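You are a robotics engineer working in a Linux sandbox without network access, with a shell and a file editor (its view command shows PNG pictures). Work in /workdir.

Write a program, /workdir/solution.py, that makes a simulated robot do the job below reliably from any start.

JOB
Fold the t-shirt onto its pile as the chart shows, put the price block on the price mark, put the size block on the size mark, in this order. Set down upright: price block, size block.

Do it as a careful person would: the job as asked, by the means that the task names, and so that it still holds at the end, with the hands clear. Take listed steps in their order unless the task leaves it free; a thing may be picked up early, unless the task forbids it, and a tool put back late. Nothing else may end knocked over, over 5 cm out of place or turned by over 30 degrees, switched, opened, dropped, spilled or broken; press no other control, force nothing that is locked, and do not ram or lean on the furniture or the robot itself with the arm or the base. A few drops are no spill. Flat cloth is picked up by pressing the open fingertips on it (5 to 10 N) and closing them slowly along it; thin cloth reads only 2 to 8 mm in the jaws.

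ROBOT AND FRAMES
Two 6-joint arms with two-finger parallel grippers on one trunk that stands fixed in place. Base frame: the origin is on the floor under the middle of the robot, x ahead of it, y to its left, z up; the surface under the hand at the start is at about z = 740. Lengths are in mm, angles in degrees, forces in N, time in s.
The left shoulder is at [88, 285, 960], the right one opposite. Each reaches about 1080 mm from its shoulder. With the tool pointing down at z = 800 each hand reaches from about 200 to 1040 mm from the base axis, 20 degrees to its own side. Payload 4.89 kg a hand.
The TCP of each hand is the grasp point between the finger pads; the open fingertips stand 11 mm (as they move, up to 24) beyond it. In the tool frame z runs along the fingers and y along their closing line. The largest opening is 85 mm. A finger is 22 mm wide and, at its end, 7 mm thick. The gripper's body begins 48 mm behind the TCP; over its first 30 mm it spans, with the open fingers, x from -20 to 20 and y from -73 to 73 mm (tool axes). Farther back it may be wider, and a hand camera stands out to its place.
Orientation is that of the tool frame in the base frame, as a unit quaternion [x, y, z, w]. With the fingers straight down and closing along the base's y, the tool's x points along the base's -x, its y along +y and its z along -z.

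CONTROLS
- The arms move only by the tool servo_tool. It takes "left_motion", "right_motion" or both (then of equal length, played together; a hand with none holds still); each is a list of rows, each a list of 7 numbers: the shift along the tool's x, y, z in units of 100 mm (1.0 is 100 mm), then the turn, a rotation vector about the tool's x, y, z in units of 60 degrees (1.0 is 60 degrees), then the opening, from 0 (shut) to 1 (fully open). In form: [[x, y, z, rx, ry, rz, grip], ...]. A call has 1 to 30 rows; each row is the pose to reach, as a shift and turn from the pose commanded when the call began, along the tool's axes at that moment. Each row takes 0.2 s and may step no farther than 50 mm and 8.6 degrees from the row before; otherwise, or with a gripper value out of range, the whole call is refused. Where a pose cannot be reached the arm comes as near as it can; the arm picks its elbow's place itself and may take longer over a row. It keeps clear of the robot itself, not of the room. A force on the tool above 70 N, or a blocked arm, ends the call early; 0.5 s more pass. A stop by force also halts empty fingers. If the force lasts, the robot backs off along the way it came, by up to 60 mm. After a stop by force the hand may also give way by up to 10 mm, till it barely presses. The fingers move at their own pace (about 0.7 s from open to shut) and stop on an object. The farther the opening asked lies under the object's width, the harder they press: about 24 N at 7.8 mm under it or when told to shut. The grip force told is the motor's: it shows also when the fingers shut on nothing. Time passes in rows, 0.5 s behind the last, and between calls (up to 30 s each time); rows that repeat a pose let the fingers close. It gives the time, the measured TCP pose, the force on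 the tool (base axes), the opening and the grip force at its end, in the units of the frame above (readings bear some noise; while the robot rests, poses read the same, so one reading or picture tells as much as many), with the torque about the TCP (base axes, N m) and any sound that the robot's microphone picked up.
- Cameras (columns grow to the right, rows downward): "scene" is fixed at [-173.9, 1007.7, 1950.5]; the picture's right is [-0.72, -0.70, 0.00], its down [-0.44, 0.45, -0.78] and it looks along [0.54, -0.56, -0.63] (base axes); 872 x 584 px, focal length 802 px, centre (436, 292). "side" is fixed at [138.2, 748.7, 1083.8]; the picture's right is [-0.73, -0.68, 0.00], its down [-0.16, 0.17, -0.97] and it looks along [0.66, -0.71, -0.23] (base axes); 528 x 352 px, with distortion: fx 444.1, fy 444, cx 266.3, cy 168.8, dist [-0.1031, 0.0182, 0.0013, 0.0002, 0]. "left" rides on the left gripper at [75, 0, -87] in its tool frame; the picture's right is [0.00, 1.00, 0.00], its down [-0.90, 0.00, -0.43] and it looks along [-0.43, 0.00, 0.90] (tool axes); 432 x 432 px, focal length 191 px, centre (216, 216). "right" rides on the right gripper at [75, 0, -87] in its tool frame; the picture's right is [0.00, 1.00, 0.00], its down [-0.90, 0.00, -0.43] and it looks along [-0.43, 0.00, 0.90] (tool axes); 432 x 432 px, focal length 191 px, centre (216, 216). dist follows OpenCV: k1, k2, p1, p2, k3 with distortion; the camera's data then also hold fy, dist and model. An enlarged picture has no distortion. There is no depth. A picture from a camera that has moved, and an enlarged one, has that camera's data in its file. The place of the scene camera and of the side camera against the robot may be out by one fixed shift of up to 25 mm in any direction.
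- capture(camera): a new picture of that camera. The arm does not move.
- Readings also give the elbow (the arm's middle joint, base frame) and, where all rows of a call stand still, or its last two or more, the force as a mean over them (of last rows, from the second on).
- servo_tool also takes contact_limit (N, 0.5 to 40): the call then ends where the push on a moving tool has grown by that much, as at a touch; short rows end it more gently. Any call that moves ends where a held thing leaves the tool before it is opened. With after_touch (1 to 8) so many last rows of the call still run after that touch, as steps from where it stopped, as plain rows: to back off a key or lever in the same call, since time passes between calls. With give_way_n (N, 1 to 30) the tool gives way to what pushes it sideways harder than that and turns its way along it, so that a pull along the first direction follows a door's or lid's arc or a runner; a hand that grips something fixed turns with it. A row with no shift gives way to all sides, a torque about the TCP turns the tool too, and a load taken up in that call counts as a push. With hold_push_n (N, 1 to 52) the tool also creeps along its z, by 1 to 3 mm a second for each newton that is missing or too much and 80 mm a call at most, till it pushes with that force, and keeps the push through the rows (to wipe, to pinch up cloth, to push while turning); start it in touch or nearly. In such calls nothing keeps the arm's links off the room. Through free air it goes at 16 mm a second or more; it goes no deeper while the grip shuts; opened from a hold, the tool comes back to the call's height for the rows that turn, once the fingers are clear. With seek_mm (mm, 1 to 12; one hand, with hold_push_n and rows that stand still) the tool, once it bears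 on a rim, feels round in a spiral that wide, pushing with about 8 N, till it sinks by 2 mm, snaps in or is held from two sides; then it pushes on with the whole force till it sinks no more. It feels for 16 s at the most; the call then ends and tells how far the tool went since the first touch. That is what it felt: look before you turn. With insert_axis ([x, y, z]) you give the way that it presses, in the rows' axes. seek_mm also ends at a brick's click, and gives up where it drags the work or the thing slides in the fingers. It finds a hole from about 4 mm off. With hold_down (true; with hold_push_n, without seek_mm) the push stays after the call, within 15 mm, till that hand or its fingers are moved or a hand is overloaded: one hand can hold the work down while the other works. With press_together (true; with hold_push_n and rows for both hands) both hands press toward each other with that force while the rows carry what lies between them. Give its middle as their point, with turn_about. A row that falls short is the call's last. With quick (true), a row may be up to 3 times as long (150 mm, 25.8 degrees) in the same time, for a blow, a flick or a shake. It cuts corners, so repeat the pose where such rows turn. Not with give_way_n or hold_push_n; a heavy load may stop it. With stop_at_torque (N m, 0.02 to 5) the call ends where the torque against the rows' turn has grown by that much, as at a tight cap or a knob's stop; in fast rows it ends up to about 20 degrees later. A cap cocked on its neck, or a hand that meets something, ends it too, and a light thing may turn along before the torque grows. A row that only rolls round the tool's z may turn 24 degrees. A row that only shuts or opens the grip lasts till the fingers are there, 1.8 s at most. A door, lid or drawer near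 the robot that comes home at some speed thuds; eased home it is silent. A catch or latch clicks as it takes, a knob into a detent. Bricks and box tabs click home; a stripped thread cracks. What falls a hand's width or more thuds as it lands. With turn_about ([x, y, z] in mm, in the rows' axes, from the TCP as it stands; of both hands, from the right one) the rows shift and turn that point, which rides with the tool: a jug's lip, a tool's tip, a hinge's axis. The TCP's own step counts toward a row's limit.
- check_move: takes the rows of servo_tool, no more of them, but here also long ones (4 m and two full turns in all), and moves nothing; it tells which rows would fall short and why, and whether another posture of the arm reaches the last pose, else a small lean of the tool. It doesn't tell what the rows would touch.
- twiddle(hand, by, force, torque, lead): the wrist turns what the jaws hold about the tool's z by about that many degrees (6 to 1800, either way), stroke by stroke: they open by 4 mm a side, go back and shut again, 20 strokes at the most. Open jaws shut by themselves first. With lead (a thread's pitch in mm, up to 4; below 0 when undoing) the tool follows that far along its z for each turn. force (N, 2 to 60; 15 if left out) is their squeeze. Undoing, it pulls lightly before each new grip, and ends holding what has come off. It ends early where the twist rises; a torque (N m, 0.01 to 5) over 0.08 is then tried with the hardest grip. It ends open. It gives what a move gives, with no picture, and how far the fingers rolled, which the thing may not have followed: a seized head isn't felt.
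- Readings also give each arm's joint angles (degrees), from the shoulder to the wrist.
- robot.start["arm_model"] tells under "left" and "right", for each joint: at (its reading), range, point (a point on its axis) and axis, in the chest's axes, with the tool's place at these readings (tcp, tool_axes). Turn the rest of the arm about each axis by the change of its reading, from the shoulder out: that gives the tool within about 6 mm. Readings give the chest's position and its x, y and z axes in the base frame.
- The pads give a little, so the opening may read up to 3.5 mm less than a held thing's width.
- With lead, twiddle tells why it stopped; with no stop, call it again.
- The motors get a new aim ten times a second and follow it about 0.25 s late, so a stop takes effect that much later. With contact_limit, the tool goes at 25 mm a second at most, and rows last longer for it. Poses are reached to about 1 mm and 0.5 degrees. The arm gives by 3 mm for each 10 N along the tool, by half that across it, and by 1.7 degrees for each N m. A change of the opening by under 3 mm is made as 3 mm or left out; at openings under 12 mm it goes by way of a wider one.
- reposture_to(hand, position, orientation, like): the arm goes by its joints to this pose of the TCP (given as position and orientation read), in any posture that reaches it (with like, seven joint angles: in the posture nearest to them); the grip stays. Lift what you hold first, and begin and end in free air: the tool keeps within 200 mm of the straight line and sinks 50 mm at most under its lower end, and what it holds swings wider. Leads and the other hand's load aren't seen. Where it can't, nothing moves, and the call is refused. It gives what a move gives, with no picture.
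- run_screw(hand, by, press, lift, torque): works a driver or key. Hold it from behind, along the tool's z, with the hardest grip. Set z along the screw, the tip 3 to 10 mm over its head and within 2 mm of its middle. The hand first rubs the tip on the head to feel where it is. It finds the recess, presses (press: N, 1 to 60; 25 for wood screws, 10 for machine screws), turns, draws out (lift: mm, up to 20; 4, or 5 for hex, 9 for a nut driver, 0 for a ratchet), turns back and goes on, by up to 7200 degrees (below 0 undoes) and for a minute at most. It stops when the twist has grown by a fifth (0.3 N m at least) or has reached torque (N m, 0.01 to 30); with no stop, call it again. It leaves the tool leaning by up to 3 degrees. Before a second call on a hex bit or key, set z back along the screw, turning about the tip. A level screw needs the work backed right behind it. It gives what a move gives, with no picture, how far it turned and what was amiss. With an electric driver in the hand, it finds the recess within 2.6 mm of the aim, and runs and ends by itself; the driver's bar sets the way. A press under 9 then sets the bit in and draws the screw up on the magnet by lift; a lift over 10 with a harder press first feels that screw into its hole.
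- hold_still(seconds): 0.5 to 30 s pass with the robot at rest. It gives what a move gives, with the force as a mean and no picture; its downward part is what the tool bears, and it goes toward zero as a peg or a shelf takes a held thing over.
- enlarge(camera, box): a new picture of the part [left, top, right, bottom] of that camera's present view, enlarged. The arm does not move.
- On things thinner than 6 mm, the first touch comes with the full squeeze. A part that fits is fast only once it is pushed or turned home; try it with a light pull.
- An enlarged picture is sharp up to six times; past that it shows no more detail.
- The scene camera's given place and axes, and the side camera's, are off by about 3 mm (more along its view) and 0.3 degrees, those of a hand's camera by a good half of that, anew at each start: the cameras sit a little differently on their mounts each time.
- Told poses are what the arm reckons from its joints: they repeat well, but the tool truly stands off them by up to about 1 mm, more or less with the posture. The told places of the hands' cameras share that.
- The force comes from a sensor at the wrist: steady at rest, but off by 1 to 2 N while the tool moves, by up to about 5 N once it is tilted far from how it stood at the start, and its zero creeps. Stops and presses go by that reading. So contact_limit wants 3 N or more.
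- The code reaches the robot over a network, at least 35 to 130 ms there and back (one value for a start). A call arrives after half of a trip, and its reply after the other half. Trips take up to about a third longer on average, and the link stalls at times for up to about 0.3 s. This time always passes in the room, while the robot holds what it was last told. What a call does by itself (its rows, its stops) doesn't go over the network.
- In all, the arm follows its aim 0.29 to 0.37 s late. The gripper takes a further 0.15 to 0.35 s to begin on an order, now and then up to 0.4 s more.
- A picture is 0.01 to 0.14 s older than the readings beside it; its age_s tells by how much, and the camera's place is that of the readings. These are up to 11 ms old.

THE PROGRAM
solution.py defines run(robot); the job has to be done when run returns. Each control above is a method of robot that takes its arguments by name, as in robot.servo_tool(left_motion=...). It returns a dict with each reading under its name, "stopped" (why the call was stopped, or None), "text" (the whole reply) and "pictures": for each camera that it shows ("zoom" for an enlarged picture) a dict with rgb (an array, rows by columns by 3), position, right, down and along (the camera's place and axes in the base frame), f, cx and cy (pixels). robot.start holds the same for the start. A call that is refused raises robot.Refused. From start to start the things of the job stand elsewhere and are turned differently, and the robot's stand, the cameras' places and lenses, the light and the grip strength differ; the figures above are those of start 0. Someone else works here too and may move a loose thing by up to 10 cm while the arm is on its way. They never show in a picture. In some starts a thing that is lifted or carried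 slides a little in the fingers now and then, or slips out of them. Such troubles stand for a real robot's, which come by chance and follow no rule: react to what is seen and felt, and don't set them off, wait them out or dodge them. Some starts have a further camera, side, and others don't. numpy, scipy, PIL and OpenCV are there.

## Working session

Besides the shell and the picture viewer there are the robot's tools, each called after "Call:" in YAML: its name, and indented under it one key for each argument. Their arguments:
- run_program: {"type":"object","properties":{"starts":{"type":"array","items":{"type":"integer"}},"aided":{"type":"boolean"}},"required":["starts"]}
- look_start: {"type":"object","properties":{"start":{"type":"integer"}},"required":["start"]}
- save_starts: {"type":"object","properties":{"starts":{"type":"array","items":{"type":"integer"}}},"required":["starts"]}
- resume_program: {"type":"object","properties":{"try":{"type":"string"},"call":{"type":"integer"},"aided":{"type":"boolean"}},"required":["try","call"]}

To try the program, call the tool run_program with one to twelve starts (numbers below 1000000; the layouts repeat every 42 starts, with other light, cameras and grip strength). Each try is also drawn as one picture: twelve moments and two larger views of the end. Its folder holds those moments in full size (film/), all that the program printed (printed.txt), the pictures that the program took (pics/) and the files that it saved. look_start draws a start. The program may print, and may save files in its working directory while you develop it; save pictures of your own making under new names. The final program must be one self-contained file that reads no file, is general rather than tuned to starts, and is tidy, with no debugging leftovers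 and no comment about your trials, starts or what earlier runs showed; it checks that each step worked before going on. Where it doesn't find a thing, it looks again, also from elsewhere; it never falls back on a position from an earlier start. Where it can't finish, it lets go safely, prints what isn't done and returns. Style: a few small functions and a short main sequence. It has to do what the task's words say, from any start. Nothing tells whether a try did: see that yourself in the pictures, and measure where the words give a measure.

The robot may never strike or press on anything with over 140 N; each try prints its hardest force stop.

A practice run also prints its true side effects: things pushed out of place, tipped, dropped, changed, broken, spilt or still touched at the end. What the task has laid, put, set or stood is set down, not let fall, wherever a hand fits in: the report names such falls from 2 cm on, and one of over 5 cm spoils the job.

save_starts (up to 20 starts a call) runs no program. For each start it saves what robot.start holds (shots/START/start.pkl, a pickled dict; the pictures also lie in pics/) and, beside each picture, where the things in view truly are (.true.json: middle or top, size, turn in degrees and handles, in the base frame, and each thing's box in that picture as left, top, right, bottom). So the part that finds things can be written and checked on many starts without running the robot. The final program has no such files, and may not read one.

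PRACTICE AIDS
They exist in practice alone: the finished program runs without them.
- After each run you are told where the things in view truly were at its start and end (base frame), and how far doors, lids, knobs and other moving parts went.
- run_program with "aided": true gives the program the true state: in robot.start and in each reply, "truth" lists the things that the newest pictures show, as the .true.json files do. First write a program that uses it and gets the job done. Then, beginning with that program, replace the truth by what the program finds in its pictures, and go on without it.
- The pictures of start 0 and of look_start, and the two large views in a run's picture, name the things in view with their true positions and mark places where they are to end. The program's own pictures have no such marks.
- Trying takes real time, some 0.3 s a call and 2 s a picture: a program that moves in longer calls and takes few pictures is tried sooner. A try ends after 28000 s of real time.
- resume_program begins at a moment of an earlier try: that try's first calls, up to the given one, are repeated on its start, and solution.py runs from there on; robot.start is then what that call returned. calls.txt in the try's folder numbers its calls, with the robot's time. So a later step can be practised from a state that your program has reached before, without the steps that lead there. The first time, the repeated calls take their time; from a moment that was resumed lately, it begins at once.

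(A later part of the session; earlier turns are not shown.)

```bash
cd /workdir; ls; cat src/a_head.py src/c_arms.py; tail -40 runs/048_start261/log.txt
```

```text
dev
pics
runs
shots
solution.py
src
src_old1
src_old2
start0
"""Fold a t-shirt onto its pile as the chart shows, then set the price and size blocks on their marks.

Lengths are in mm, angles in degrees and forces in N. A height called z counts from the table top.
"""
from collections import namedtuple
from contextlib import contextmanager

import cv2
import numpy as np
from scipy import ndimage, optimize
from scipy.spatial.transform import Rotation

TABLE = 740.0
X, Y, UP = np.eye(3)
ARM_BASE = {"left": (60, 420), "right": (60, -420)}
PARKING = {"left": (560, 170, 1000), "right": (600, -520, 1000)}
OPEN = 85.0
TRIES = 6

# The flat shirt's left half as (distance from the hem, distance from the middle).
HALF_SHIRT = [(0, 0), (0, 164), (261, 167), (248, 204), (336, 259), (344, 252), (398, 160),
              (434, 68), (446, 53), (433, 20), (431, 0)]
# The same for a folded shirt, from its centre.
HALF_FOLDED = [(-112, 0), (-110, 60), (-105, 80), (-92, 85), (0, 88), (87, 90), (97, 62), (109, 49),
               (99, 22), (96, 0)]
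PILE = (224, 182, 62)
HALF_WIDTH = 90
BLOCK = (55, 28, 34)
CARRY_HEIGHT = 6
MARK = (62, 84)
COLOUR = {"price": "yellow", "size": "blue"}

# Plan views have one pixel a millimetre, with rows along x and columns along y.
PLAN_CORNER, PLAN_SIZE = np.array([480, -900]), (720, 1500)

Pose = namedtuple("Pose", "position rotation opening")

# Where a side is pinched: the point of the edge, the edge's direction, how far in the inner pad
# stands, the tool's tilt, and the distance from the shirt's middle of the line that it swings round.
Hold = namedtuple("Hold", "edge yaw depth tilt crease")
LEFT, RIGHT = 1, -1
HOLDS = {LEFT: {"left": Hold((14, 167), 0, 28, 47, 89), "right": Hold((341, 261), -13, 30, 22, 104)},
         RIGHT: {"left": Hold((22, 167), 0, 28, 25, 88), "right": Hold((349, 248), -35, 28, 0, 102)}}
# Where the hands press to slide the shirt before each fold, as (along, to the left, tilt).
SPOTS = {LEFT: {"left": (50, 30, 35), "right": (310, -150, 20)},
         RIGHT: {"left": (34, 50, 35), "right": (330, -150, 20)},
         "hem": {"left": (40, -55, 30), "right": (400, -50, 5)}}
# Where the hands take the hem, and the folded shirt's open end, as (to the left, tilt).
HEM_GRIPS = {"left": (-70, 35), "right": (66, 5)}
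END_GRIPS = {"left": (70, 28), "right": (-70, -10)}
OVERHANG = 50


class Unfinished(Exception):
    """A step could not be done."""


class Mishap(Unfinished):
    """A move went wrong; the step may be tried again."""


# ---------------------------------------------------------------- geometry

def turn(axis, angle):
    return Rotation.from_rotvec(np.asarray(axis) * angle, degrees=True).as_matrix()


def wrapped(angle):
    return (angle + 180) % 360 - 180


class Frame:
    """A place and heading on the table. Called with (along, to the left, z), it gives that point."""

    def __init__(self, origin, yaw=0.0):
        self.origin, self.yaw = np.array([origin[0], origin[1], TABLE]), float(yaw)
        self.axes = turn(UP, yaw)

    def __call__(self, along, left=0.0, z=0.0):
        return self.origin + self.axes @ (along, left, z)

    def moved(self, along, left=0.0, yaw=0.0):
        return Frame(self(along, left), self.yaw + yaw)

    def toward(self, other, share):
        return Frame(self.origin + share * (other.origin - self.origin), self.yaw + share * (other.yaw - self.yaw))

    def to_base(self, points):
        return np.asarray(points) @ self.axes[:2, :2].T + self.origin[:2]

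    def to_local(self, points):
        return (np.asarray(points)[..., :2] - self.origin[:2]) @ self.axes[:2, :2]


def apart(frame, other):
    return np.linalg.norm(frame.origin - other.origin)


def trace(corners, step=4):
    """Evenly spaced points along a line through the corners."""
    corners = np.array(corners, float)
    run = np.r_[0, np.cumsum(np.linalg.norm(np.diff(corners, axis=0), axis=1))]
    return np.column_stack([np.interp(np.arange(0, run[-1], step), run, c) for c in corners.T])


def rectangle(length, width, step=4):
    return trace(np.array([(1, 1), (1, -1), (-1, -1), (-1, 1), (1, 1)]) * (length / 2, width / 2), step)


def mirrored(half):
    return trace(half + [(along, -left) for along, left in half[::-1]])


SHIRT, FOLDED = mirrored(HALF_SHIRT), mirrored(HALF_FOLDED)


# ---------------------------------------------------------------- moving the arms

def tool(yaw=0.0, tilt=0.0, roll=0.0):
    """Fingers down, closing across the heading yaw; tilt points them ahead, roll to the left."""
    return turn(UP, yaw) @ turn(X, roll) @ turn(Y, -tilt) @ np.diag([-1.0, 1.0, -1.0])


def finger_length(opening):
    """How far the fingertips stand beyond the TCP."""
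    return 11 + 57 * (np.sqrt(1 - (opening / 114 - 0.103) ** 2) - 0.766)


def tips_at(point, rotation, opening=0.0):
    """The pose that brings the lowest edge of the fingertips to a point."""
    lean = np.clip(rotation[2, 0] / 0.14, -1, 1)
    rise = (opening / 2 + 7) * abs(rotation[2, 1]) + 11 * (abs(rotation[2, 0]) - lean * rotation[2, 0])
    return Pose(point + rotation @ (11 * lean, 0, -finger_length(opening)) + rise * UP, rotation, opening)


def shifted(pose, shift, opening=None):
    return Pose(pose.position + shift, pose.rotation, pose.opening if opening is None else opening)


def between(start, end, share):
    swing = Rotation.from_matrix(end.rotation @ start.rotation.T).as_rotvec(degrees=True)
    return Pose(start.position + share * (end.position - start.position), turn(swing, share) @ start.rotation,
                start.opening + share * (end.opening - start.opening))


def as_row(start, end):
    swing = Rotation.from_matrix(start.rotation.T @ end.rotation).as_rotvec(degrees=True)
    shift = start.rotation.T @ (end.position - start.position)
    return [float(v) for v in (*shift / 100, *swing / 60, np.clip(end.opening / OPEN, 0, 1))]


def row_count(start, end, step):
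    row = np.array(as_row(start, end))
    return int(np.ceil(max(1, np.linalg.norm(row[:3]) * 100 / step, np.linalg.norm(row[3:6]) * 60 / 8.3)))


class Arms:
    """Both arms, moved through poses given in the base frame."""

    def __init__(self, robot):
        self.robot, self.reading = robot, robot.start
        self.pose = {hand: self.measured(hand, OPEN) for hand in ARM_BASE}

    def measured(self, hand, opening):
        rotation = Rotation.from_quat(self.reading[hand + "_orientation"]).as_matrix()
        return Pose(np.array(self.reading[hand + "_position"], float), rotation, opening)

    def grip_width(self, hand):
        return self.reading[hand + "_grip_width"]

    def move(self, ways, step=48, **options):
        """Take each hand through its list of poses, in step with the other."""
        paths = {hand: [self.pose[hand]] for hand in ways}
        for poses in zip(*ways.values()):
            legs = {hand: (paths[hand][-1], pose) for hand, pose in zip(ways, poses)}
            count = max(row_count(*leg, step) for leg in legs.values())
            for hand, leg in legs.items():
                paths[hand] += [between(*leg, (row + 1) / count) for row in range(count)]
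        for first in range(1, len(paths[hand]), 30):
            self.play({hand: path[first:first + 30] for hand, path in paths.items()}, options)

    def play(self, paths, options):
        rows = {hand + "_motion": [as_row(self.pose[hand], pose) for pose in path] for hand, path in paths.items()}
        self.reading = self.robot.servo_tool(**rows, **options)
        stopped = self.reading["stopped"]
        for hand, path in paths.items():
            reached = self.measured(hand, path[-1].opening)
            fell_short = (np.linalg.norm(reached.position - path[-1].position) > 1.5
                          and np.linalg.norm(self.reading[hand + "_contact_force"]) < 4)
            self.pose[hand] = reached if stopped or fell_short or "hold_push_n" in options else path[-1]
        if stopped and "contact_limit" not in options:
            raise Mishap(stopped)

    def shift(self, hands, shift, opening=None, **options):
        self.move({hand: [shifted(self.pose[hand], shift, opening)] for hand in hands}, **options)

    def press(self, hands):
        self.move({hand: [self.pose[hand]] * 5 for hand in hands}, hold_push_n=8)

    def approach(self, ways):
        """Move, and make sure that the hands got there."""
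        self.move(ways)
        if not all(self.is_at(hand, way[-1]) for hand, way in ways.items()):
            raise Mishap("a hand could not reach its place")

    def is_at(self, hand, pose):
        return np.linalg.norm(self.pose[hand].position - pose.position) < 6

    def let_go(self):
        """Open the fingers a little where they are, and take the hands up."""
        loose = {hand: shifted(pose, 0, min(OPEN, self.grip_width(hand) + 22)) for hand, pose in self.pose.items()}
        self.move({hand: [pose] * 3 + [shifted(pose, 60 * UP)] for hand, pose in loose.items()})

    def make_way(self, hand, pose):
        """Take one hand to a pose and park the other, in whichever order the arms get past each other."""
        other = "right" if hand == "left" else "left"
        parked = Pose(np.array(PARKING[other], float), tool(), OPEN)
        for _ in range(2):
            if not self.is_at(other, parked):
                self.move({other: [shifted(self.pose[other], 50 * np.sign(ARM_BASE[other][1]) * Y), parked]})
            if not self.is_at(hand, pose):
                self.move({hand: [pose]})

    def look(self, hand, point, height=330):
        """A picture from above a point."""
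        offset = np.array(point[:2]) - (10, 0) - ARM_BASE[hand]
        place = ARM_BASE[hand] + offset * min(1, 790 / np.linalg.norm(offset))
        self.make_way(hand, Pose(np.array([*place, TABLE + height]), tool(), OPEN))
        return self.picture(hand)

    def picture(self, camera):
        return self.robot.capture(camera=camera)["pictures"][camera]

    def find(self, what, finder, hand, point, height=330):
        """What the finder makes of a look at the point, or else of looks from elsewhere."""
        for dx, dy, dz in ((0, 0, 0), (-50, 70, 30), (50, -70, 30), (-60, -130, 60), (0, 150, 60)):
            found = finder(self.look(hand, (point[0] + dx, point[1] + dy), height + dz))
            if found is not None:
                return found
        raise Unfinished(f"{what} is not to be seen")


@contextmanager
def recovering(arms):
    """After a mishap, let go and carry on; the caller looks at what came of it."""
    try:
        yield
    except Mishap:
        arms.let_go()


[52] approach<pinch t=100 | l [631 -78 769] e[0.3 0.4 0.5] F[0.3 0.3 2.8] w38.1 f0.3 | r [775 -81 768] e[ 0.  -0.   0.9] F[ 0.3 -0.6  0.3] w38.1 f0.0 
[53] press<pinch t=102 | l [633 -78 767] e[ 2.2  0.2 -1.2] F[-0.8  0.4  7.5] w38.1 f1.1 | r [776 -81 765] e[ 0.3  0.4 -1.8] F[-0.9 -0.2  7.4] w38.4 f1.3 
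[54] pinch<turn_hem_over t=104 | l [634 -97 769] e[1.5 0.4 2.1] F[0.6 2.9 9.2] w3.2 f30.1 | r [ 776 -100  768] e[0.5 0.5 2.4] F[0.1 2.  7.6] w4.8 f29.4 
[55] pinch<turn_hem_over t=105 | l [632 -97 773] e[-1.5 -0.6 -5.1] F[0.9 0.7 1.1] w2.7 f29.8 | r [ 775 -101  773] e[-0.3 -1.5 -4. ] F[-0.1 -0.2 -0.6] w4.8 f29.7 
[56] carry<turn_hem_over t=107 | l [630 -84 996] e[ 0.5 -0.3  0.4] F[0.3 0.8 0.6] w2.7 f29.9 | r [774 -86 995] e[-0.6  0.2 -0.1] F[-0.2 -0.2 -0.5] w4.4 f29.4 
[57] carry<turn_hem_over t=109 | l [ 629 -134  927] e[ 0.6 -0.2  0.7] F[0.4 0.9 1.7] w2.7 f29.5 | r [ 774 -137  925] e[-0.3  0.3 -0.1] F[ 1.1 -0.7  0. ] w4.4 f29.5 
   truth 929.0 [[666, -138, 914], [749, -132, 921], [668, -251, 747], [750, -271, 756]] [718.0, -356.0, 742.0]
[58] capture right
  > collar_end 299.6
[59] carry<turn_hem_over t=112 | l [ 626 -296  792] e[ 0.2  0.  -0.4] F[0.7 0.4 1.2] w2.7 f30.2 | r [ 770 -299  791] e[-0.8  0.8  0. ] F[0.1 0.1 0.3] w4.4 f29.7 
[60] release<turn_hem_over t=114 | l [ 626 -327  855] e[ 0.7 -0.4 -0.3] F[ 0.8 -0.1  0.3] w24.0 f0.1 | r [ 769 -329  853] e[-1.1  0.5 -0.7] F[ 0.6  0.9 -0.3] w23.6 f0.0 
[61] make_way<look t=118 | l [ 559  169 1001] e[-0.7 -1.3  1. ] F[ 0.3  0.2 -0.3] w85.2 f0.0 
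[62] make_way<look t=119 | r [ 685 -290 1070] e[-1.4  0.5 -0.3] F[ 0.4 -0.7 -1.4] w85.2 f0.0 
   truth 783.0 [[662, -333, 747], [739, -348, 749], [668, -252, 747], [750, -271, 754]] [718.0, -356.0, 742.0]
[63] capture right
  > find_band (F(707,-138,-91.2) 232.6 191.6)
[64] make_way<look t=120 | r [ 695 -250 1070] e[ 0.1 -0.2 -0.1] F[ 0.2 -0.4 -0.5] w85.2 f0.1 
   truth 783.0 [[662, -333, 747], [739, -348, 749], [668, -252, 747], [750, -271, 754]] [718.0, -356.0, 742.0]
[65] capture right
  > find_band (F(706,-142,-91.5) 226.3 188.7)
[66] enlarge right
[67] approach<slide t=124 | r [ 703 -242  764] e[-0.7 -0.1  0.8] F[ 0.  -0.3  0.8] w85.2 f0.2 
[68] press<slide t=126 | r [ 703 -242  761] e[-0.5 -0.1 -2.4] F[-0.1 -0.1  6.6] w85.7 f0.5 
[69] slide<turn_to_edge t=130 | r [ 668 -150  761] e[ 1.  -0.3  0.1] F[2.6 0.2 5.1] w85.7 f0.4 
[70] slide<turn_to_edge t=131 | r [ 666 -150  818] e[-0.4 -0.2 -3.1] F[-0.5 -0.6 -1. ] w85.2 f0.1 
[71] make_way<look t=133 | r [ 646 -150 1070] e[ 0.6 -0.2  0.4] F[ 0.4 -0.1 -0.9] w85.2 f0.1 
   truth 778.0 [[578, -109, 746], [563, -187, 741], [660, -118, 747], [639, -197, 753]] [561.0, -167.0, 726.0]
[72] capture right
  > find_band (F(768,-154,-180.7) 220.0 190.5)
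[73] enlarge right
[74] make_way<look t=136 | r [ 599 -520 1000] e[-1.2 -0.4  0.4] F[ 0.   0.5 -0.7] w85.2 f0.1 
[75] make_way<look t=138 | l [ 808  163 1069] e[ 1.2 -0.1 -1. ] F[0.7 0.5 0.1] w85.2 f0.0 
   truth 778.0 [[578, -109, 746], [563, -187, 741], [660, -118, 747], [639, -197, 753]] [561.0, -167.0, 726.0]
[76] capture left
  > find_pile F(896,116,8.3)
[77] approach<scoop_up t=143 | l [596 -77 742] e[ 0.9  0.1 -0.5] F[ 2.4 -0.9 -0.3] w85.2 f0.1 | r [ 592 -223  744] e[-0.4  0.5  0.4] F[ 3.2 -1.6  1.4] w85.2 f0.1 
[78] scoop_up<turn_onto_pile t=145 | l [596 -77 755] e[  1.   -0.3 -36. ] F[ 3.4 -0.8 -6.9] w85.2 f0.2 | r [ 593 -223  785] e[ 0.4  0.6 -6.4] F[ 4.  -1.2  2. ] w85.2 f0.1 stopped in row 4 (left hand): the force on the tool passed its limit at 76 N (the readings are from after the stop); the commanded pose is now the measured one
[79] let_go<recovering t=147 | l [596 -77 755] e[  0.1  -0.4 -59.8] F[ 1.6 -0.3 -5.1] w85.2 f0.3 | r [ 594 -223  815] e[  0.7   0.  -30.1] F[ 3.4 -1.7  2.3] w85.2 f0.0 stopped in row 5 (left hand): the force on the tool passed its limit at 92 N (the readings are from after the stop); the commanded pose is now the measured one
[80] let_go<run t=149 | l [595 -77 812] e[-0.9  0.1 -2.8] F[ 2.2 -1.1 -0.7] w85.2 f0.0 | r [ 593 -223  875] e[-0.8  0.1 -0.3] F[ 3.6 -1.1  1.6] w85.2 f0.0 
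wall 853
```

```bash
cd /workdir; cat src/d_cloth.py src/f_main.py
```

```text
# ---------------------------------------------------------------- handling cloth

def slide(arms, frames, spots, thickness=3):
    """Press on the cloth and slide it through the frames: with two hands shut, or with one hand open."""
    def pose(hand, frame, z=0.0):
        along, left, tilt = spots[hand]
        point = frame(along, left, z)
        if len(spots) == 1:
            return tips_at(point, tool(frame.yaw + 180, tilt), OPEN)
        dx, dy = point[:2] - ARM_BASE[hand]
        return tips_at(point, tool(np.degrees(np.arctan2(dy, dx)), tilt))

    arms.approach({hand: [pose(hand, frames[0], thickness + z) for z in (47, 0)] for hand in spots})
    arms.press(spots)
    offset = {hand: arms.pose[hand].position - pose(hand, frames[0]).position for hand in spots}
    arms.move({hand: [shifted(pose(hand, frame), offset[hand]) for frame in frames[1:]] for hand in spots}, step=20)
    arms.shift(spots, 60 * UP)


def sweep(start, goal):
    """Frames that take the shirt from start to goal, its right hem corner swinging wide of the pile."""
    corner, frames = np.array([0, -167, 0]), []
    bulge = 40 * abs(goal.yaw - start.yaw) / 75
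    for share in np.linspace(0, 1, 9):
        place = start(*corner) * (1 - share) + goal(*corner) * share - bulge * np.sin(np.pi * share) * X
        frames.append(Frame(place, start.yaw + share * (goal.yaw - start.yaw)).moved(0, -corner[1]))
    return frames


def check_holding(arms, hands):
    if min(arms.grip_width(hand) for hand in hands) < 0.6:
        raise Mishap("the cloth is not in the fingers")


def pinch(arms, grips, opening=38):
    """Pinch up an edge: the inner pad stays on the cloth while the outer one scrapes in over the edge.

    grips: hand -> (place of the inner pad, yaw, tilt, LEFT or RIGHT for the side on which the edge lies).
    """
    outward = {hand: side * turn(UP, yaw) @ Y for hand, (_, yaw, _, side) in grips.items()}
    arms.approach({hand: [tips_at(point + outward[hand] * opening / 2 + z * UP, tool(yaw, tilt, -3 * side), opening)
                          for z in (40, 2)] for hand, (point, yaw, tilt, side) in grips.items()})
    arms.press(grips)
    closing = ((0.15, 0.75), (0.4, 0.5), (0.7, 0), (1, 0), (1, 0), (1, 0))
    arms.move({hand: [shifted(arms.pose[hand], -outward[hand] * gone * opening / 2, left * opening)
                      for gone, left in closing] for hand in grips}, hold_push_n=8)
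    arms.shift(grips, 9 * UP)
    check_holding(arms, grips)


def release(arms, ends):
    """Open the fingers and comb the pinched edge out flat. ends: hand -> (place, rotation, way to comb)."""
    strokes = ((0, 0), (4, 0), (10, 0), (12, 0), (20, 0), (30, 15), (30, 60))
    arms.move({hand: [tips_at(point + way * ahead + z * UP, rotation, 24) for ahead, z in strokes]
               for hand, (point, rotation, way) in ends.items()})


def side_reach(shirt, outline, side):
    """How far the cloth reaches to one side of the shirt's middle, where each hand works."""
    along, left = shirt.to_local(outline).T
    return {hand: np.max(side * left[abs(along - at) < 30], initial=0) for hand, at in (("left", 50), ("right", 350))}


def unfolded(shirt, outline, side):
    """The hands at whose end this side is not folded in."""
    return [hand for hand, reach in side_reach(shirt, outline, side).items() if reach > HALF_WIDTH + 25]


def turn_side_over(arms, shirt, outline, side, edge):
    """Pinch a side at its hem and its sleeve, and lay it over like a page."""
    grips, arcs, ends = {}, {}, {}
    for hand in unfolded(shirt, outline, side):
        hold = HOLDS[side][hand]
        spot = np.add(hold.edge, (max(0, edge + 14 - shirt(hold.edge[0], side * hold.edge[1])[0]), 0))
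        outward = (turn(UP, hold.yaw) @ Y)[:2]
        rim = shirt.to_local(outline) * (1, side) - spot
        ahead = rim[(abs(rim @ (outward[1], -outward[0])) < 8) & (abs(rim @ outward) < 60)] @ outward
        along, left = spot + (max(ahead, default=0) - hold.depth) * outward
        spare = HALF_WIDTH - side_reach(shirt, outline, -side)[hand]
        crease = hold.crease + (np.clip(spare, -8, 8) / 2 if abs(spare) < 25 else 0)
        grips[hand] = shirt(along, side * left), shirt.yaw + side * hold.yaw, hold.tilt, side
        arcs[hand] = []
        for share in np.linspace(0, 1, 17)[1:]:
            yaw = shirt.yaw + side * hold.yaw * (1 - 2 * share)
            point = shirt(along, side * (crease + (left - crease) * np.cos(share * np.pi)),
                          6 + 6 * share + 0.8 * (left - crease) * np.sin(share * np.pi))
            arcs[hand].append(tips_at(point, tool(yaw, hold.tilt)))
        ends[hand] = point, tool(yaw, hold.tilt), -side * turn(UP, yaw) @ Y
    pinch(arms, grips)
    arms.move(arcs)
    release(arms, ends)


def see_shirt(arms, guess):
    return arms.find("the t-shirt", lambda picture: find_shirt(picture, guess), "right", guess(220))


def see_fold(arms, shirt):
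    """The shirt and its outline after a fold; where its shape no longer tells, its frame stays as it was."""
    def finder(picture):
        outline = cloth_outline(plan_view(picture, 3), shirt(220))
        return None if outline is None else find_shirt(picture, shirt) or (shirt, outline)

    return arms.find("the t-shirt", finder, "right", shirt(220))


def see_band(arms, guess, length, z):
    return arms.find("the t-shirt", lambda picture: find_band(picture, guess, z), "right", guess(length / 2))


def lies_at(frame, goal):
    return apart(frame, goal) < 15 and abs(frame.yaw - goal.yaw) < 5


def fold_side(arms, shirt, outline, side, goal, edge):
    """Slide the shirt to the goal, where both hands reach that side, and fold it in."""
    for _ in range(TRIES):
        if len(unfolded(shirt, outline, side)) == 2 and not lies_at(shirt, goal):
            with recovering(arms):
                slide(arms, sweep(shirt, goal), SPOTS[side])
            shirt, outline = see_shirt(arms, goal)
        else:
            with recovering(arms):
                turn_side_over(arms, shirt, outline, side, edge)
            shirt, outline = see_fold(arms, shirt)
        if not unfolded(shirt, outline, side):
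            return shirt, outline
    raise Unfinished("a side would not fold in")


def collar_end(picture, band):
    """How far along the band its collar lies, or None."""
    outlines = patches(morph(coloured(plan_view(picture, 4), "orange"), cv2.MORPH_OPEN, 7), 3000)
    along, left = band.to_local(np.vstack(outlines or [np.zeros((1, 2))])).T
    return max(along[(abs(left) < 70) & (along > 0)], default=None)


def turn_hem_over(arms, band, length):
    """Bring the hem up to the shoulders, which the lifted hem first draws within the left hand's reach."""
    depth, short, z_end, roll_end = 26, 43, 25, -15

    def carry(way, rolls):
        arms.move({hand: [tips_at(band(along, left, z), tool(band.yaw + 90, tilt, roll))
                          for (along, z), roll in zip(way, rolls)] for hand, (left, tilt) in HEM_GRIPS.items()})

    pinch(arms, {hand: (band(depth, left), band.yaw + 90, tilt, LEFT) for hand, (left, tilt) in HEM_GRIPS.items()})
    collar = band.origin[1] + 375
    top, apex = collar - 290, collar - (length + short) / 2
    carry([(depth + (top - depth) * t, 6 + 224 * np.sin(t * np.pi / 2)) for t in np.linspace(0, 1, 9)[1:]], [0] * 8)
    carry([(top + (apex - top) * t, 230 - 70 * t * t) for t in np.linspace(0, 1, 6)[1:]], [0] * 5)
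    seen = collar_end(arms.picture("right"), band)
    end = (seen if seen is not None and abs(seen - collar) < 70 else collar) - short - depth
    shares = np.linspace(0, 1, 11)[1:]
    carry([(apex + (end - apex) * np.sin(t * np.pi / 2), z_end + (160 - z_end) * np.cos(t * np.pi / 2) * (1 - 0.3 * t))
           for t in shares], roll_end * shares)
    release(arms, {hand: (band(end, left, z_end), tool(band.yaw + 90, tilt, roll_end), band.axes @ X)
                   for hand, (left, tilt) in HEM_GRIPS.items()})


def fold_hem(arms, band, goal):
    """Slide the band to the goal, where both hands reach its hem, and fold it in half."""
    band, length, _ = see_band(arms, band, 440, 6)
    for _ in range(TRIES):
        with recovering(arms):
            if lies_at(band, goal):
                turn_hem_over(arms, band, length)
            else:
                slide(arms, [band, goal], SPOTS["hem"])
        band, length, _ = see_band(arms, goal, 440, 6)
        if length < PILE[0] + 45:
            return band
    raise Unfinished("the hem would not fold up")


def turn_to_edge(arms, parcel, goal):
    """Turn the folded shirt clear of the table's edge, and draw its open end out over that."""
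    goal = goal.moved(100, yaw=-2).moved(-100)  # the cloth lags a little behind the turning hand
    centre, turned = parcel.moved(100), goal.moved(10)
    frames = [centre.toward(turned, share).moved(-100) for share in np.linspace(0, 1, 7)]
    slide(arms, frames + [goal], {"right": (100, 0, 0)}, 12)


def at_corners(steps):
    """Each hand's poses at its corner of the open end. A step is the lower pad's frame and z, roll, opening."""
    def pose(left, tilt, frame, z, roll, opening=0.0):
        rotation = tool(frame.yaw - 90, tilt, roll)
        return Pose(frame(0, left, z) + rotation @ (0, opening / 2, -finger_length(opening)), rotation, opening)

    return {hand: [pose(*grip, *step) for step in steps] for hand, grip in END_GRIPS.items()}


def scoop_up(arms, start):
    """Bring the lower pads up under the overhanging end, and close the upper ones on it."""
    under = ((-65, 120, 50), (-55, -38, 58), (-25, -39, 61), (0, -39, 61))
    arms.approach(at_corners([(start.moved(ahead), z, roll, OPEN) for ahead, z, roll in under]))
    arms.move(at_corners([(start, 9, 61, OPEN)]), step=12)
    arms.move(at_corners([(start, 9, 61, opening) for opening in (70, 55, 40, 30, 20, 10, 0, 0, 0, 0)]))
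    check_holding(arms, END_GRIPS)


def lay_on_pile(arms, start, hang, pile):
    """Lift the shirt till it hangs, rest its fold on the pile's near edge, and lay it down face up."""
    def carry(steps, **options):
        arms.move(at_corners(steps), **options)
        check_holding(arms, END_GRIPS)

    lifted, fold, touch = start.moved(hang - 60), pile.moved(-PILE[0] / 2 - 24), PILE[2] + hang - 13
    end, z_end = hang - 16, PILE[2] + 28
    shares = np.linspace(0, 1, 11)[1:]
    carry([(start.toward(lifted, t * t), 9 + (hang + 11) * t, 61 - 11 * t) for t in shares])
    carry([(lifted.toward(fold, t), min(touch + 38, hang + 20 + 400 * t), 50) for t in (*shares, 1, 1)], step=25)
    sink = [(fold, touch + z, 50) for z in (25, 25, 25, 15, 7, 0, -5)]
    carry(sink + [(fold.moved(end * np.sin(t * np.pi / 2)),
                   z_end + (touch - 10 - z_end) * np.cos(t * np.pi / 2) * (1 - t / 4), 50 - 5 * t)
                  for t in np.linspace(0, 1, 16)])
    opened = [(fold.moved(end), z_end, 45, opening) for opening in (20, 40, 60, OPEN, OPEN, OPEN)]
    away = [(fold.moved(end + ahead), z_end + z, 45, OPEN) for ahead, z in ((12, 6), (20, 30), (0, 90))]
    arms.move(at_corners(opened + away))


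def turn_onto_pile(arms, parcel, pile, edge, goal_y):
    """Turn the folded shirt over onto the pile; gives the pile's frame."""
    parcel, length, _ = see_band(arms, parcel, PILE[0], 14)
    goal = Frame((edge + length - OVERHANG, goal_y), -180)
    for _ in range(TRIES):
        with recovering(arms):
            if lies_at(parcel, goal):
                pile = arms.find("the pile", find_pile, "left", pile(40))
                hang = parcel.origin[0] - edge + 8 + 70 * abs(parcel.axes[1, 0])
                start = parcel.moved(hang, yaw=180)
                scoop_up(arms, start)
                lay_on_pile(arms, start, hang, pile)
                return pile
            turn_to_edge(arms, parcel, goal)
        parcel = see_band(arms, goal, PILE[0], 14)[0]
    raise Unfinished("the folded shirt could not be picked up")


def check_square(arms, pile):
    """Make sure that no cloth lies far off the edges of the pile."""
    def finder(picture):
        return cloth_outline(plan_view(picture, PILE[2] + 20), pile.origin)

    laid = pile.to_local(arms.find("the folded shirt", finder, "left", pile(60), 360))
    miss = max(abs(end(laid, axis=0) - end(FOLDED, axis=0)).max() for end in (np.min, np.max))
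    if miss > 25:
        raise Unfinished(f"cloth lies {miss:.0f} mm off the edge of the pile")


def fold_shirt(arms, edge, pile):
    clear_y = pile.to_base(FOLDED)[:, 1].min() - 5
    shirt, outline = see_shirt(arms, Frame((edge + 30, -300)))
    shirt, outline = fold_side(arms, shirt, outline, LEFT, Frame((min(edge + 3, 607), min(-400, clear_y - 315))), edge)
    shirt, outline = fold_side(arms, shirt, outline, RIGHT, Frame((edge + 185, min(-130, clear_y - 70)), -75), edge)
    parcel = fold_hem(arms, shirt, Frame((edge + 105, min(-70, clear_y - 60)), -90))
    pile = turn_onto_pile(arms, parcel, pile, edge, min(-150, clear_y - 145))
    check_square(arms, pile)
    return pile


# ---------------------------------------------------------------- the job

def survey(arms):
    """The table's near edge, the marks and the pile."""
    def finder(picture):
        marks = {name: find_mark(picture, name) for name in COLOUR}
        return (table_edge(picture), marks) if all(marks.values()) else None

    edge, marks = arms.find("the pair of marks", finder, "left", (770, 150), 350)
    return edge, marks, arms.find("the pile", find_pile, "left", marks["size"](200, 30))


def run(robot):
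    arms, places = Arms(robot), {}
    to_do = ["t-shirt", "price block", "size block"]
    try:
        edge, marks, pile = survey(arms)
        pile = fold_shirt(arms, edge, pile)
        to_do.remove("t-shirt")
        for name in ("price", "size"):
            set_block(arms, name, marks, pile, places)
            to_do.remove(f"{name} block")
        to_do.append("price block")
        set_block(arms, "price", marks, pile, places)
    except (Unfinished, robot.Refused) as trouble:
        print(f"Not done: {', '.join(to_do)} ({trouble})")
        arms.let_go()
```

```bash
cd /workdir; cat src/b_vision.py src/e_blocks.py; head -30 runs/048_start261/log.txt; ls runs/048_start261 runs/048_start261/pics | head -80
```

```text
# ---------------------------------------------------------------- reading pictures

def plan_view(picture, z=0.0):
    """The picture laid onto the level plane at height z, balanced so that the table is white."""
    rgb = cv2.GaussianBlur(picture["rgb"].astype(np.float32), (0, 0), 0.7) + 2
    lens = [[picture["f"], 0, picture["cx"] - 0.5], [0, picture["f"], picture["cy"] - 0.5], [0, 0, 1]]
    axes = np.array([picture["right"], picture["down"], picture["along"]])
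    corner = np.array([*PLAN_CORNER, TABLE + z]) - picture["position"]
    plan = cv2.warpPerspective(rgb, lens @ axes @ np.column_stack([Y, X, corner]), PLAN_SIZE[::-1],
                               flags=cv2.INTER_LINEAR | cv2.WARP_INVERSE_MAP)
    sample = plan[::6, ::6].reshape(-1, 3)
    pale = sample[(np.ptp(sample, axis=1) < 0.3 * sample.mean(axis=1)) & (sample.min(axis=1) > 50)]
    return plan / (np.median(pale, axis=0) if len(pale) > 50 else 160)


def coloured(plan, colour, strength=0.27):
    red, green, blue = np.moveaxis(plan, 2, 0)
    if colour == "orange":
        return (red - blue > strength * (red + blue)) & (green < 0.82 * red) & (red > 0.12)
    if colour == "yellow":
        return (green - blue > strength * (green + blue)) & (green > 0.88 * red) & (green > 0.15)
    return (blue - red > strength * (blue + red)) & (blue > 1.1 * green) & (blue > 0.2)


def morph(mask, operation, size):
    disc = cv2.getStructuringElement(cv2.MORPH_ELLIPSE, (size, size))
    return cv2.morphologyEx(mask.astype(np.uint8), operation, disc).astype(bool)


def bulk(mask):
    """The mask without its thin lines."""
    return morph(morph(mask, cv2.MORPH_CLOSE, 9), cv2.MORPH_OPEN, 15)


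def patches(mask, least_area):
    """The outlines, in base x and y, of the mask's larger patches."""
    found = cv2.findContours(mask.astype(np.uint8), cv2.RETR_EXTERNAL, cv2.CHAIN_APPROX_NONE)[0]
    return [c[:, 0, ::-1] + PLAN_CORNER.astype(float) for c in found if cv2.contourArea(c) > least_area]


def filled(outline):
    corners = np.round(outline - PLAN_CORNER)[:, ::-1].astype(np.int32)
    return cv2.fillPoly(np.zeros(PLAN_SIZE, np.uint8), [corners], 1).astype(bool)


def middle(outline):
    return np.argwhere(filled(outline)).mean(axis=0) + PLAN_CORNER


def sample(image, points):
    return ndimage.map_coordinates(image, (points - PLAN_CORNER).T, order=1, mode="nearest")


def cloth_mask(plan):
    """Where orange cloth lies, its print included."""
    return ndimage.binary_fill_holes(morph(coloured(plan, "orange"), cv2.MORPH_CLOSE, 21))


def cloth_outline(plan, near):
    """The outline of the orange patch nearest to a point, or None."""
    outlines = patches(morph(coloured(plan, "orange"), cv2.MORPH_OPEN, 7), 15000)
    return min(outlines, key=lambda o: np.linalg.norm(middle(o) - near[:2]), default=None)


def fit_shape(inside, shape, guesses):
    """The frame that lays the shape's points onto the rim of a mask, and the share of them that lie on it."""
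    distance = ndimage.distance_transform_edt(~inside) - ndimage.distance_transform_edt(inside)

    def misses(shift, frame):
        return sample(distance, frame.moved(*shift).to_base(shape))

    fits = []
    for frame in guesses:
        for scale in (20, 3):
            frame = frame.moved(*optimize.least_squares(misses, np.zeros(3), args=(frame,), loss="cauchy",
                                                        f_scale=scale, x_scale=(4, 4, 1)).x)
        fits.append((frame, np.mean(abs(misses((0, 0, 0), frame)) < 10)))
    return max(fits, key=lambda fit: fit[1], default=(None, 0))


def table_edge(picture):
    """The x of the table's near edge: the colour step that runs right across the picture."""
    plan = plan_view(picture)[:260, ::5]
    usable = ndimage.binary_erosion((plan.min(axis=2) > 0.1) & ~coloured(plan, "orange"), np.ones((27, 1)))
    step = np.linalg.norm(ndimage.gaussian_filter1d(np.log(plan + 0.05), 3, axis=0, order=1), axis=2)
    return PLAN_CORNER[0] + int(np.argmax(np.percentile(step * usable, 85, axis=1)))


def find_shirt(picture, guess):
    """The frame at the middle of the hem, and the cloth's outline; None unless the right half lies flat."""
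    outline = cloth_outline(plan_view(picture, 3), guess(220))
    if outline is None:
        return None
    yaws = guess.yaw + np.array([0, -20, 20, -40, 40])
    guesses = [Frame(middle(outline), yaw).moved(-230) for yaw in yaws]
    frame, share = fit_shape(filled(outline), SHIRT[SHIRT[:, 1] < 60], guesses)
    return (frame, outline) if share > 0.7 else None


def find_band(picture, guess, z):
    """Cloth with folded sides: the frame at the middle of its near end, its length and its width; or None."""
    outline = cloth_outline(plan_view(picture, z), guess(110))
    if outline is None:
        return None
    frame = guess
    for _ in range(3):
        along, left = frame.to_local(outline).T
        across = left - (left.min() + left.max()) / 2
        flank = (along > along.min() + 25) & (along < along.max() - 45)
        sides = [np.polyfit(along[flank & half], left[flank & half], 1) for half in (across > 0, across < 0)]
        start = np.median(along[(along < along.min() + 25) & (abs(across) < 70)])
        axis = np.mean(sides, axis=0)
        frame = frame.moved(start, np.polyval(axis, start), np.degrees(np.arctan(axis[0])))
    length = along.max() - start
    return frame, length, np.polyval(sides[0] - sides[1], length / 2)


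def find_pile(picture):
    """The frame at the pile's centre, heading for its collars, or None."""
    mask = cloth_mask(plan_view(picture, PILE[2] - 16))
    cores = patches(ndimage.distance_transform_edt(mask) > 60, 2000)
    frame, share = fit_shape(mask, FOLDED, [Frame(middle(core), yaw) for core in cores for yaw in (0, -25, 25)])
    return frame if share > 0.65 else None


def find_mark(picture, name):
    """The frame at the centre of a mark, of which a part may be hidden; or None."""
    mask = coloured(plan_view(picture), COLOUR[name], 0.15)
    mask &= ~morph(bulk(mask), cv2.MORPH_DILATE, 7)
    border = np.pad(np.zeros(np.subtract(MARK, 10), np.float32), 5, constant_values=1)
    score = cv2.GaussianBlur(cv2.filter2D(mask.astype(np.float32), -1, border / border.sum()), (0, 0), 1.5)
    best = np.unravel_index(np.argmax(score), score.shape)
    return Frame(best + PLAN_CORNER) if score[best] > 0.2 else None


def find_block(picture, name, mark):
    """The block's frame, heading along its long side, or None.

    Its footprint is what its silhouettes at table height and at the height of its top have in common.
    """
    plan, camera = plan_view(picture), np.array(picture["position"])
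    on_table = filled(mark(0)[:2] + rectangle(600, 680) + (230, 0))
    mask = coloured(plan, COLOUR[name], 0.2) & on_table & ~cloth_mask(plan)
    outer, inner = (filled(mark.to_base(rectangle(*np.add(MARK, grown)))) for grown in (8, -18))
    fits = [(13, None)]
    for kept in (~outer | inner | bulk(mask), ~outer | inner):
        for outline in patches(morph(mask & kept, cv2.MORPH_CLOSE, 17), 500):
            low = cv2.convexHull(outline.astype(np.float32))
            high = low + (camera[:2] - low) * BLOCK[2] / (camera[2] - TABLE)
            area, shared = cv2.intersectConvexConvex(low, high.astype(np.float32))
            if area > 700:
                centre, size, yaw = cv2.minAreaRect(shared)
                misfit = max(abs(max(size) - BLOCK[0]), abs(min(size) - BLOCK[1]))
                fits.append((misfit, Frame(centre, yaw if size[0] > size[1] else yaw + 90)))
    return min(fits, key=lambda fit: fit[0])[1]


def stands_at(picture, name, place):
    """Whether the block's top shows where it would if the block stood at that place."""
    top = morph(coloured(plan_view(picture, BLOCK[2]), COLOUR[name], 0.2), cv2.MORPH_CLOSE, 17)
    return top[filled(place.to_base(rectangle(BLOCK[0] - 6, BLOCK[1] - 6)))].mean() > 0.8


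# ---------------------------------------------------------------- handling blocks

def hand_points(pose):
    """Points on the outside of the fingers, the gripper's body and its camera."""
    half, tip = pose.opening / 2, finger_length(pose.opening)
    levels = [(11, half + 7, tip), (11, half + 14, tip - 20), (16, half + 26, -25), (20, half + 32, -48)]
    points = [(x * dx, y * dy, z) for dx, dy, z in levels for x in (-1, 0, 1) for y in (-1, 1)]
    points += [(x, y, -48) for x in (-20, 20) for y in (-25, 0, 25)]
    points += [(x, y, -65) for x in (55, 100) for y in (-22, 22)]
    return pose.position + np.array(points) @ pose.rotation.T


def block_points(block, z=0.0):
    return np.array([block(*point, z) for point in rectangle(*BLOCK[:2], step=13)])


def clearance(points, obstacles):
    """The least distance from the points to the obstacles, which are given as (frame, size)."""
    gaps = [np.column_stack([abs(frame.to_local(points)) - np.divide(size[:2], 2), points[:, 2] - TABLE - size[2]])
            for frame, size in obstacles]
    return min((np.linalg.norm(gap.clip(0), axis=1) + gap.max(axis=1).clip(None, 0)).min() for gap in gaps)


def grasp(block, grip, z=0.0, gap=-OPEN):
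    """The pose round a block, with a gap at each pad. grip: the tool's turn against the block, and its tilt."""
    width = BLOCK[0] if grip[0] % 180 else BLOCK[1]
    rotation = tool(block.yaw + grip[0], grip[1])
    position = block(0, 0, z + 14) - rotation[:, 2] * finger_length(width)
    return Pose(position, rotation, np.clip(width + 2 * gap, 0, OPEN))


def plan_grasp(block, mark, pile, obstacles):
    """The grip, and the place as near the mark's centre as there is room for."""
    def lack(points, room):
        return 4 * max(0, room - clearance(points, obstacles))

    def pick_cost(grip):
        pose = grasp(block, grip, gap=11)
        reach = np.linalg.norm((pose.position - 242 * pose.rotation[:, 2])[:2] - ARM_BASE["left"])
        yaw = abs(wrapped(block.yaw + grip[0]))
        return lack(hand_points(pose), 10) + 4 * max(0, reach - 880) + 4 * max(0, yaw - 140) + yaw / 30 + grip[1] / 4

    def place_cost(place):
        points = block_points(place)
        beyond = max(0, (abs(mark.to_local(points)) - np.divide(MARK, 2)).max())
        askew = abs(wrapped(2 * place.yaw - 180)) / 20
        return lack(points, 0) + apart(place, mark) + beyond / 2 + askew

    def hand_cost(grip, place):
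        yaw = place.yaw + grip[0]
        return (lack(hand_points(grasp(place, grip, gap=5)), 4) + 4 * max(0, abs(yaw) - 115)
                + abs(yaw - wrapped(block.yaw + grip[0])) / 60)

    grips = {(across, tilt): pick_cost((across, tilt)) for across in (0, 90, 180, 270) for tilt in (10, 20, 30)}
    places = [Frame(mark(ahead, left), yaw) for yaw in (0, 90, pile.yaw, pile.yaw + 90)
              for ahead in range(-28, 9, 2) for left in range(-24, 25, 3)]
    options = [(grip, Frame(place.origin, wrapped(place.yaw + flip + grip[0]) - grip[0]))
               for place in sorted(places, key=place_cost)[:100] for flip in (0, 180)
               for grip in grips if grips[grip] < min(grips.values()) + 25]
    return min(options, key=lambda option: grips[option[0]] + place_cost(option[1]) + hand_cost(*option))


def plan_route(block, place, grip, obstacles, mark):
    """Poses that carry the block to just over its place: low, round the pile and back from the table's edge."""
    def room(frame, z):
        return clearance(np.vstack([block_points(frame, z), hand_points(grasp(frame, grip, z, 0))]), obstacles)

    def height(frame):
        near_ends = [room(end, low) - 1 + apart(frame, end) / 20 for end in (start, place)]
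        if room(frame, low) > min(8, *near_ends):
            return low
        return BLOCK[2] + 10 if room(frame, BLOCK[2] + 10) > 7 else PILE[2] + 50

    def route(stops):
        frames = [a.toward(b, t) for a, b in zip(stops, stops[1:])
                  for t in np.linspace(0, 1, 2 + int(apart(a, b) / 15))]
        return list(zip(frames, ndimage.maximum_filter1d([height(frame) for frame in frames], 3)))

    def risk(steps):
        return sum(z ** 2 + 5 * max(0, mark.origin[0] - 20 - frame.origin[0]) ** 2 for frame, z in steps)

    start, low = Frame(block.origin, wrapped(block.yaw + grip[0]) - grip[0]), CARRY_HEIGHT
    square = 90 * round(place.yaw / 90)
    detours = [[Frame((mark.origin[0] - back, y), square) for y in (block.origin[1] + aside, place.origin[1] + last)]
               for back in (0, 15, 30, 42) for aside in (0, 50) for last in (0, 30)]
    steps = min((route([start, *detour, place]) for detour in [[]] + detours), key=risk)
    return [grasp(frame, grip, z) for frame, z in [(start, low), *steps, (place, low)]]


def pick_up(arms, name, mark, block, grip):
    """Take the block in the left hand, after a last look from just above it; gives where it stood."""
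    arms.approach({"left": [grasp(block, grip, 130, OPEN), grasp(block, grip, 90, OPEN)]})
    seen = find_block(arms.picture("left"), name, mark) or block
    if apart(seen, block) > 10 or abs(wrapped(2 * (seen.yaw - block.yaw))) > 24:
        raise Mishap("the block is no longer where it was")
    block = Frame(seen.origin, block.yaw + wrapped(2 * (seen.yaw - block.yaw)) / 2)
    arms.approach({"left": [grasp(block, grip, z, 11) for z in (90, 60, 35)]})
    arms.move({"left": [grasp(block, grip, 0, 11)]}, step=5, contact_limit=6)
    if arms.reading["stopped"]:
        raise Mishap("the fingers came down on something")
    arms.shift(["left"], 0, opening=0)
    if arms.grip_width("left") < 20:
        raise Mishap("the fingers closed beside the block")
    return block


def put_down(arms, route):
    """Carry the block along the route, lower it till it stands, and draw the hand up."""
    arms.move({"left": route}, step=30)
    arms.shift(["left"], -(CARRY_HEIGHT + 2) * UP, step=2, contact_limit=12)
    arms.shift(["left"], 0, opening=arms.grip_width("left") + 11)
    arms.shift(["left"], 120 * UP)


def set_block(arms, name, marks, pile, places):
    """See to it that a block stands on its mark. places holds where each block was last set down."""
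    def finder(picture):
        block, place = find_block(picture, name, marks[name]), places.get(name)
        if place and (stands_at(picture, name, place) or block and apart(block, place) < 10):
            return place, []
        others = [find_block(picture, other, marks[other]) or places.get(other) for other in marks if other != name]
        return None if block is None else (block, [(other, BLOCK) for other in others if other])

    near = places.get(name, marks["price"].moved(140, 100)).origin
    for _ in range(TRIES):
        block, others = arms.find(f"the {name} block", finder, "left", near, 300)
        if block is places.get(name):
            return
        obstacles = [(pile, (*PILE[:2], PILE[2] + 40))] + others
        grip, places[name] = plan_grasp(block, marks[name], pile, obstacles)
        near = block.origin
        with recovering(arms):
            block = pick_up(arms, name, marks[name], block, grip)
            near = places[name].origin
            put_down(arms, plan_route(block, places[name], grip, obstacles, marks[name]))
    raise Unfinished(f"the {name} block would not stay on its mark")


[1] make_way<look t=3 | r [ 600 -520 1000] e[-0.2  0.1 -0.3] F[-0.4 -0.2 -0.8] w85.2 f0.0 
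[2] make_way<look t=4 | l [ 759  150 1090] e[-0.8  0.1  0.1] F[-0.1 -0.2  0. ] w85.2 f0.1 
   truth 748.0 [[612, -439, 742], [621, -106, 742], [969, -29, 743], [957, -534, 743]] [1051.0, -284.0, 742.0]
[3] capture left
  > find_mark F(652,188,0.0)
  > find_mark F(652,94,0.0)
  > table_edge 591
[4] make_way<look t=6 | l [ 799  140 1070] e[-0.1 -0.1  0. ] F[ 0.3 -0.5 -0.3] w85.2 f0.0 
   truth 748.0 [[612, -439, 742], [621, -106, 742], [969, -29, 743], [957, -534, 743]] [1051.0, -284.0, 742.0]
[5] capture left
  > find_pile F(896,116,8.1)
[6] make_way<look t=8 | l [ 560  171 1001] e[-0.1  0.6  0.8] F[ 0.2  0.1 -0.2] w85.2 f0.1 
[7] make_way<look t=11 | r [ 831 -300 1070] e[-0.1  0.5 -0.5] F[-0.1 -0.8 -0.7] w85.2 f0.1 
   truth 748.0 [[612, -439, 742], [621, -106, 742], [969, -29, 743], [957, -534, 743]] [1051.0, -284.0, 742.0]
[8] capture right
  > find_shirt (F(614,-274,-1.4) ..)
[9] approach<slide t=14 | l [ 662 -242  770] e[-0.2  0.1  0.7] F[ 1.   0.1 -1.4] w0.0 f24.0 | r [ 922 -432  769] e[-0.1  0.1  0.1] F[ 0.7 -0.2  0.8] w0.0 f24.2 
[10] press<slide t=16 | l [ 665 -246  768] e[ 3.  -3.6 -1.3] F[0.6 0.9 7.5] w0.0 f24.3 | r [ 925 -432  768] e[ 2.2  0.2 -1.7] F[-0.1 -0.7  7.4] w0.0 f24.4 
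[11] slide<fold_side t=18 | l [ 645 -369  768] e[ 1.1  0.6 -0.2] F[1.9 1.7 8.3] w0.0 f24.0 | r [ 909 -550  767] e[ 0.3  0.5 -0.2] F[1.4 1.2 6.5] w0.0 f24.4 
[12] slide<fold_side t=19 | l [ 644 -370  821] e[-0.  -0.1 -6.8] F[ 1.3 -0.4 -1.3] w0.0 f24.0 | r [ 908 -550  823] e[ 0.1  0.3 -4.7] F[ 1.6 -0.3 -0.4] w0.0 f23.7 
[13] make_way<look t=23 | l [ 560  170 1000] e[0.4 0.1 0. ] F[ 0.4  0.5 -0.3] w84.8 f0.0 
[14] make_way<look t=25 | r [ 805 -400 1071] e[0.9 0.2 1. ] F[ 0.6 -0.7 -1.1] w85.2 f0.2 
   truth 747.0 [[600, -561, 742], [599, -235, 742], [945, -145, 742], [945, -649, 741]] [1032.0, -397.0, 742.0]
[15] capture right
  > find_shirt (F(597,-397,-0.3) ..)
[16] approach<pinch t=28 | l [ 603 -242  767] e[0.1 0.3 0.3] F[1.1 1.  2.3] w38.4 f0.0 | r [ 938 -151  768] e[-0.1 -0.5 -0.3] F[ 1.4 -0.9  1.1] w38.4 f0.0 
[17] press<pinch t=30 | l [ 609 -243  765] e[ 6.2 -0.6 -2.3] F[-2.1  0.2  6.5] w38.4 f0.7 | r [ 940 -152  766] e[ 2.2 -0.9 -2.8] F[-0.2  0.3  6.5] w38.4 f0.5 
[18] pinch<turn_side_over t=32 | l [ 610 -262  766] e[1.6 0.2 1.3] F[0.7 3.  9.2] w2.4 f29.7 | r [ 936 -169  767] e[0.5 0.9 1.5] F[1.2 1.9 9. ] w2.0 f30.0 
[19] pinch<turn_side_over t=33 | l [ 610 -262  770] e[ 0.1 -0.1 -5.2] F[0.9 0.3 1. ] w2.4 f29.8 | r [ 936 -170  770] e[-0.4 -1.1 -6. ] F[ 1.5 -0.2 -0.6] w2.0 f29.1 
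[20] turn_side_over<fold_side t=37 | l [ 601 -354  777] e[-0.  -0.4  0.8] F[1.  0.3 2. ] w2.4 f30.2 | r [ 932 -420  780] e[ 0.1 -0.5  1.3] F[ 0.9 -0.7  0.3] w2.0 f29.5 
runs/048_start261:
calls.txt
film
film.png
log.txt
pics
printed.txt
solution.py

runs/048_start261/pics:
000_left.json
000_left.png
000_right.json
000_right.png
000_scene.json
000_scene.png
000_side.json
000_side.png
003_left.json
003_left.png
006_left.json
006_left.png
009_right.json
009_right.png
019_right.json
019_right.png
031_right.json
031_right.png
032_zoom.json
032_zoom.png
042_right.json
042_right.png
054_right.json
054_right.png
055_zoom.json
055_zoom.png
056_right.json
056_right.png
065_right.json
065_right.png
066_zoom.json
066_zoom.png
075_right.json
075_right.png
081_right.json
081_right.png
084_right.json
084_right.png
085_zoom.json
085_zoom.png
092_right.json
092_right.png
093_zoom.json
093_zoom.png
097_left.json
097_left.png
```

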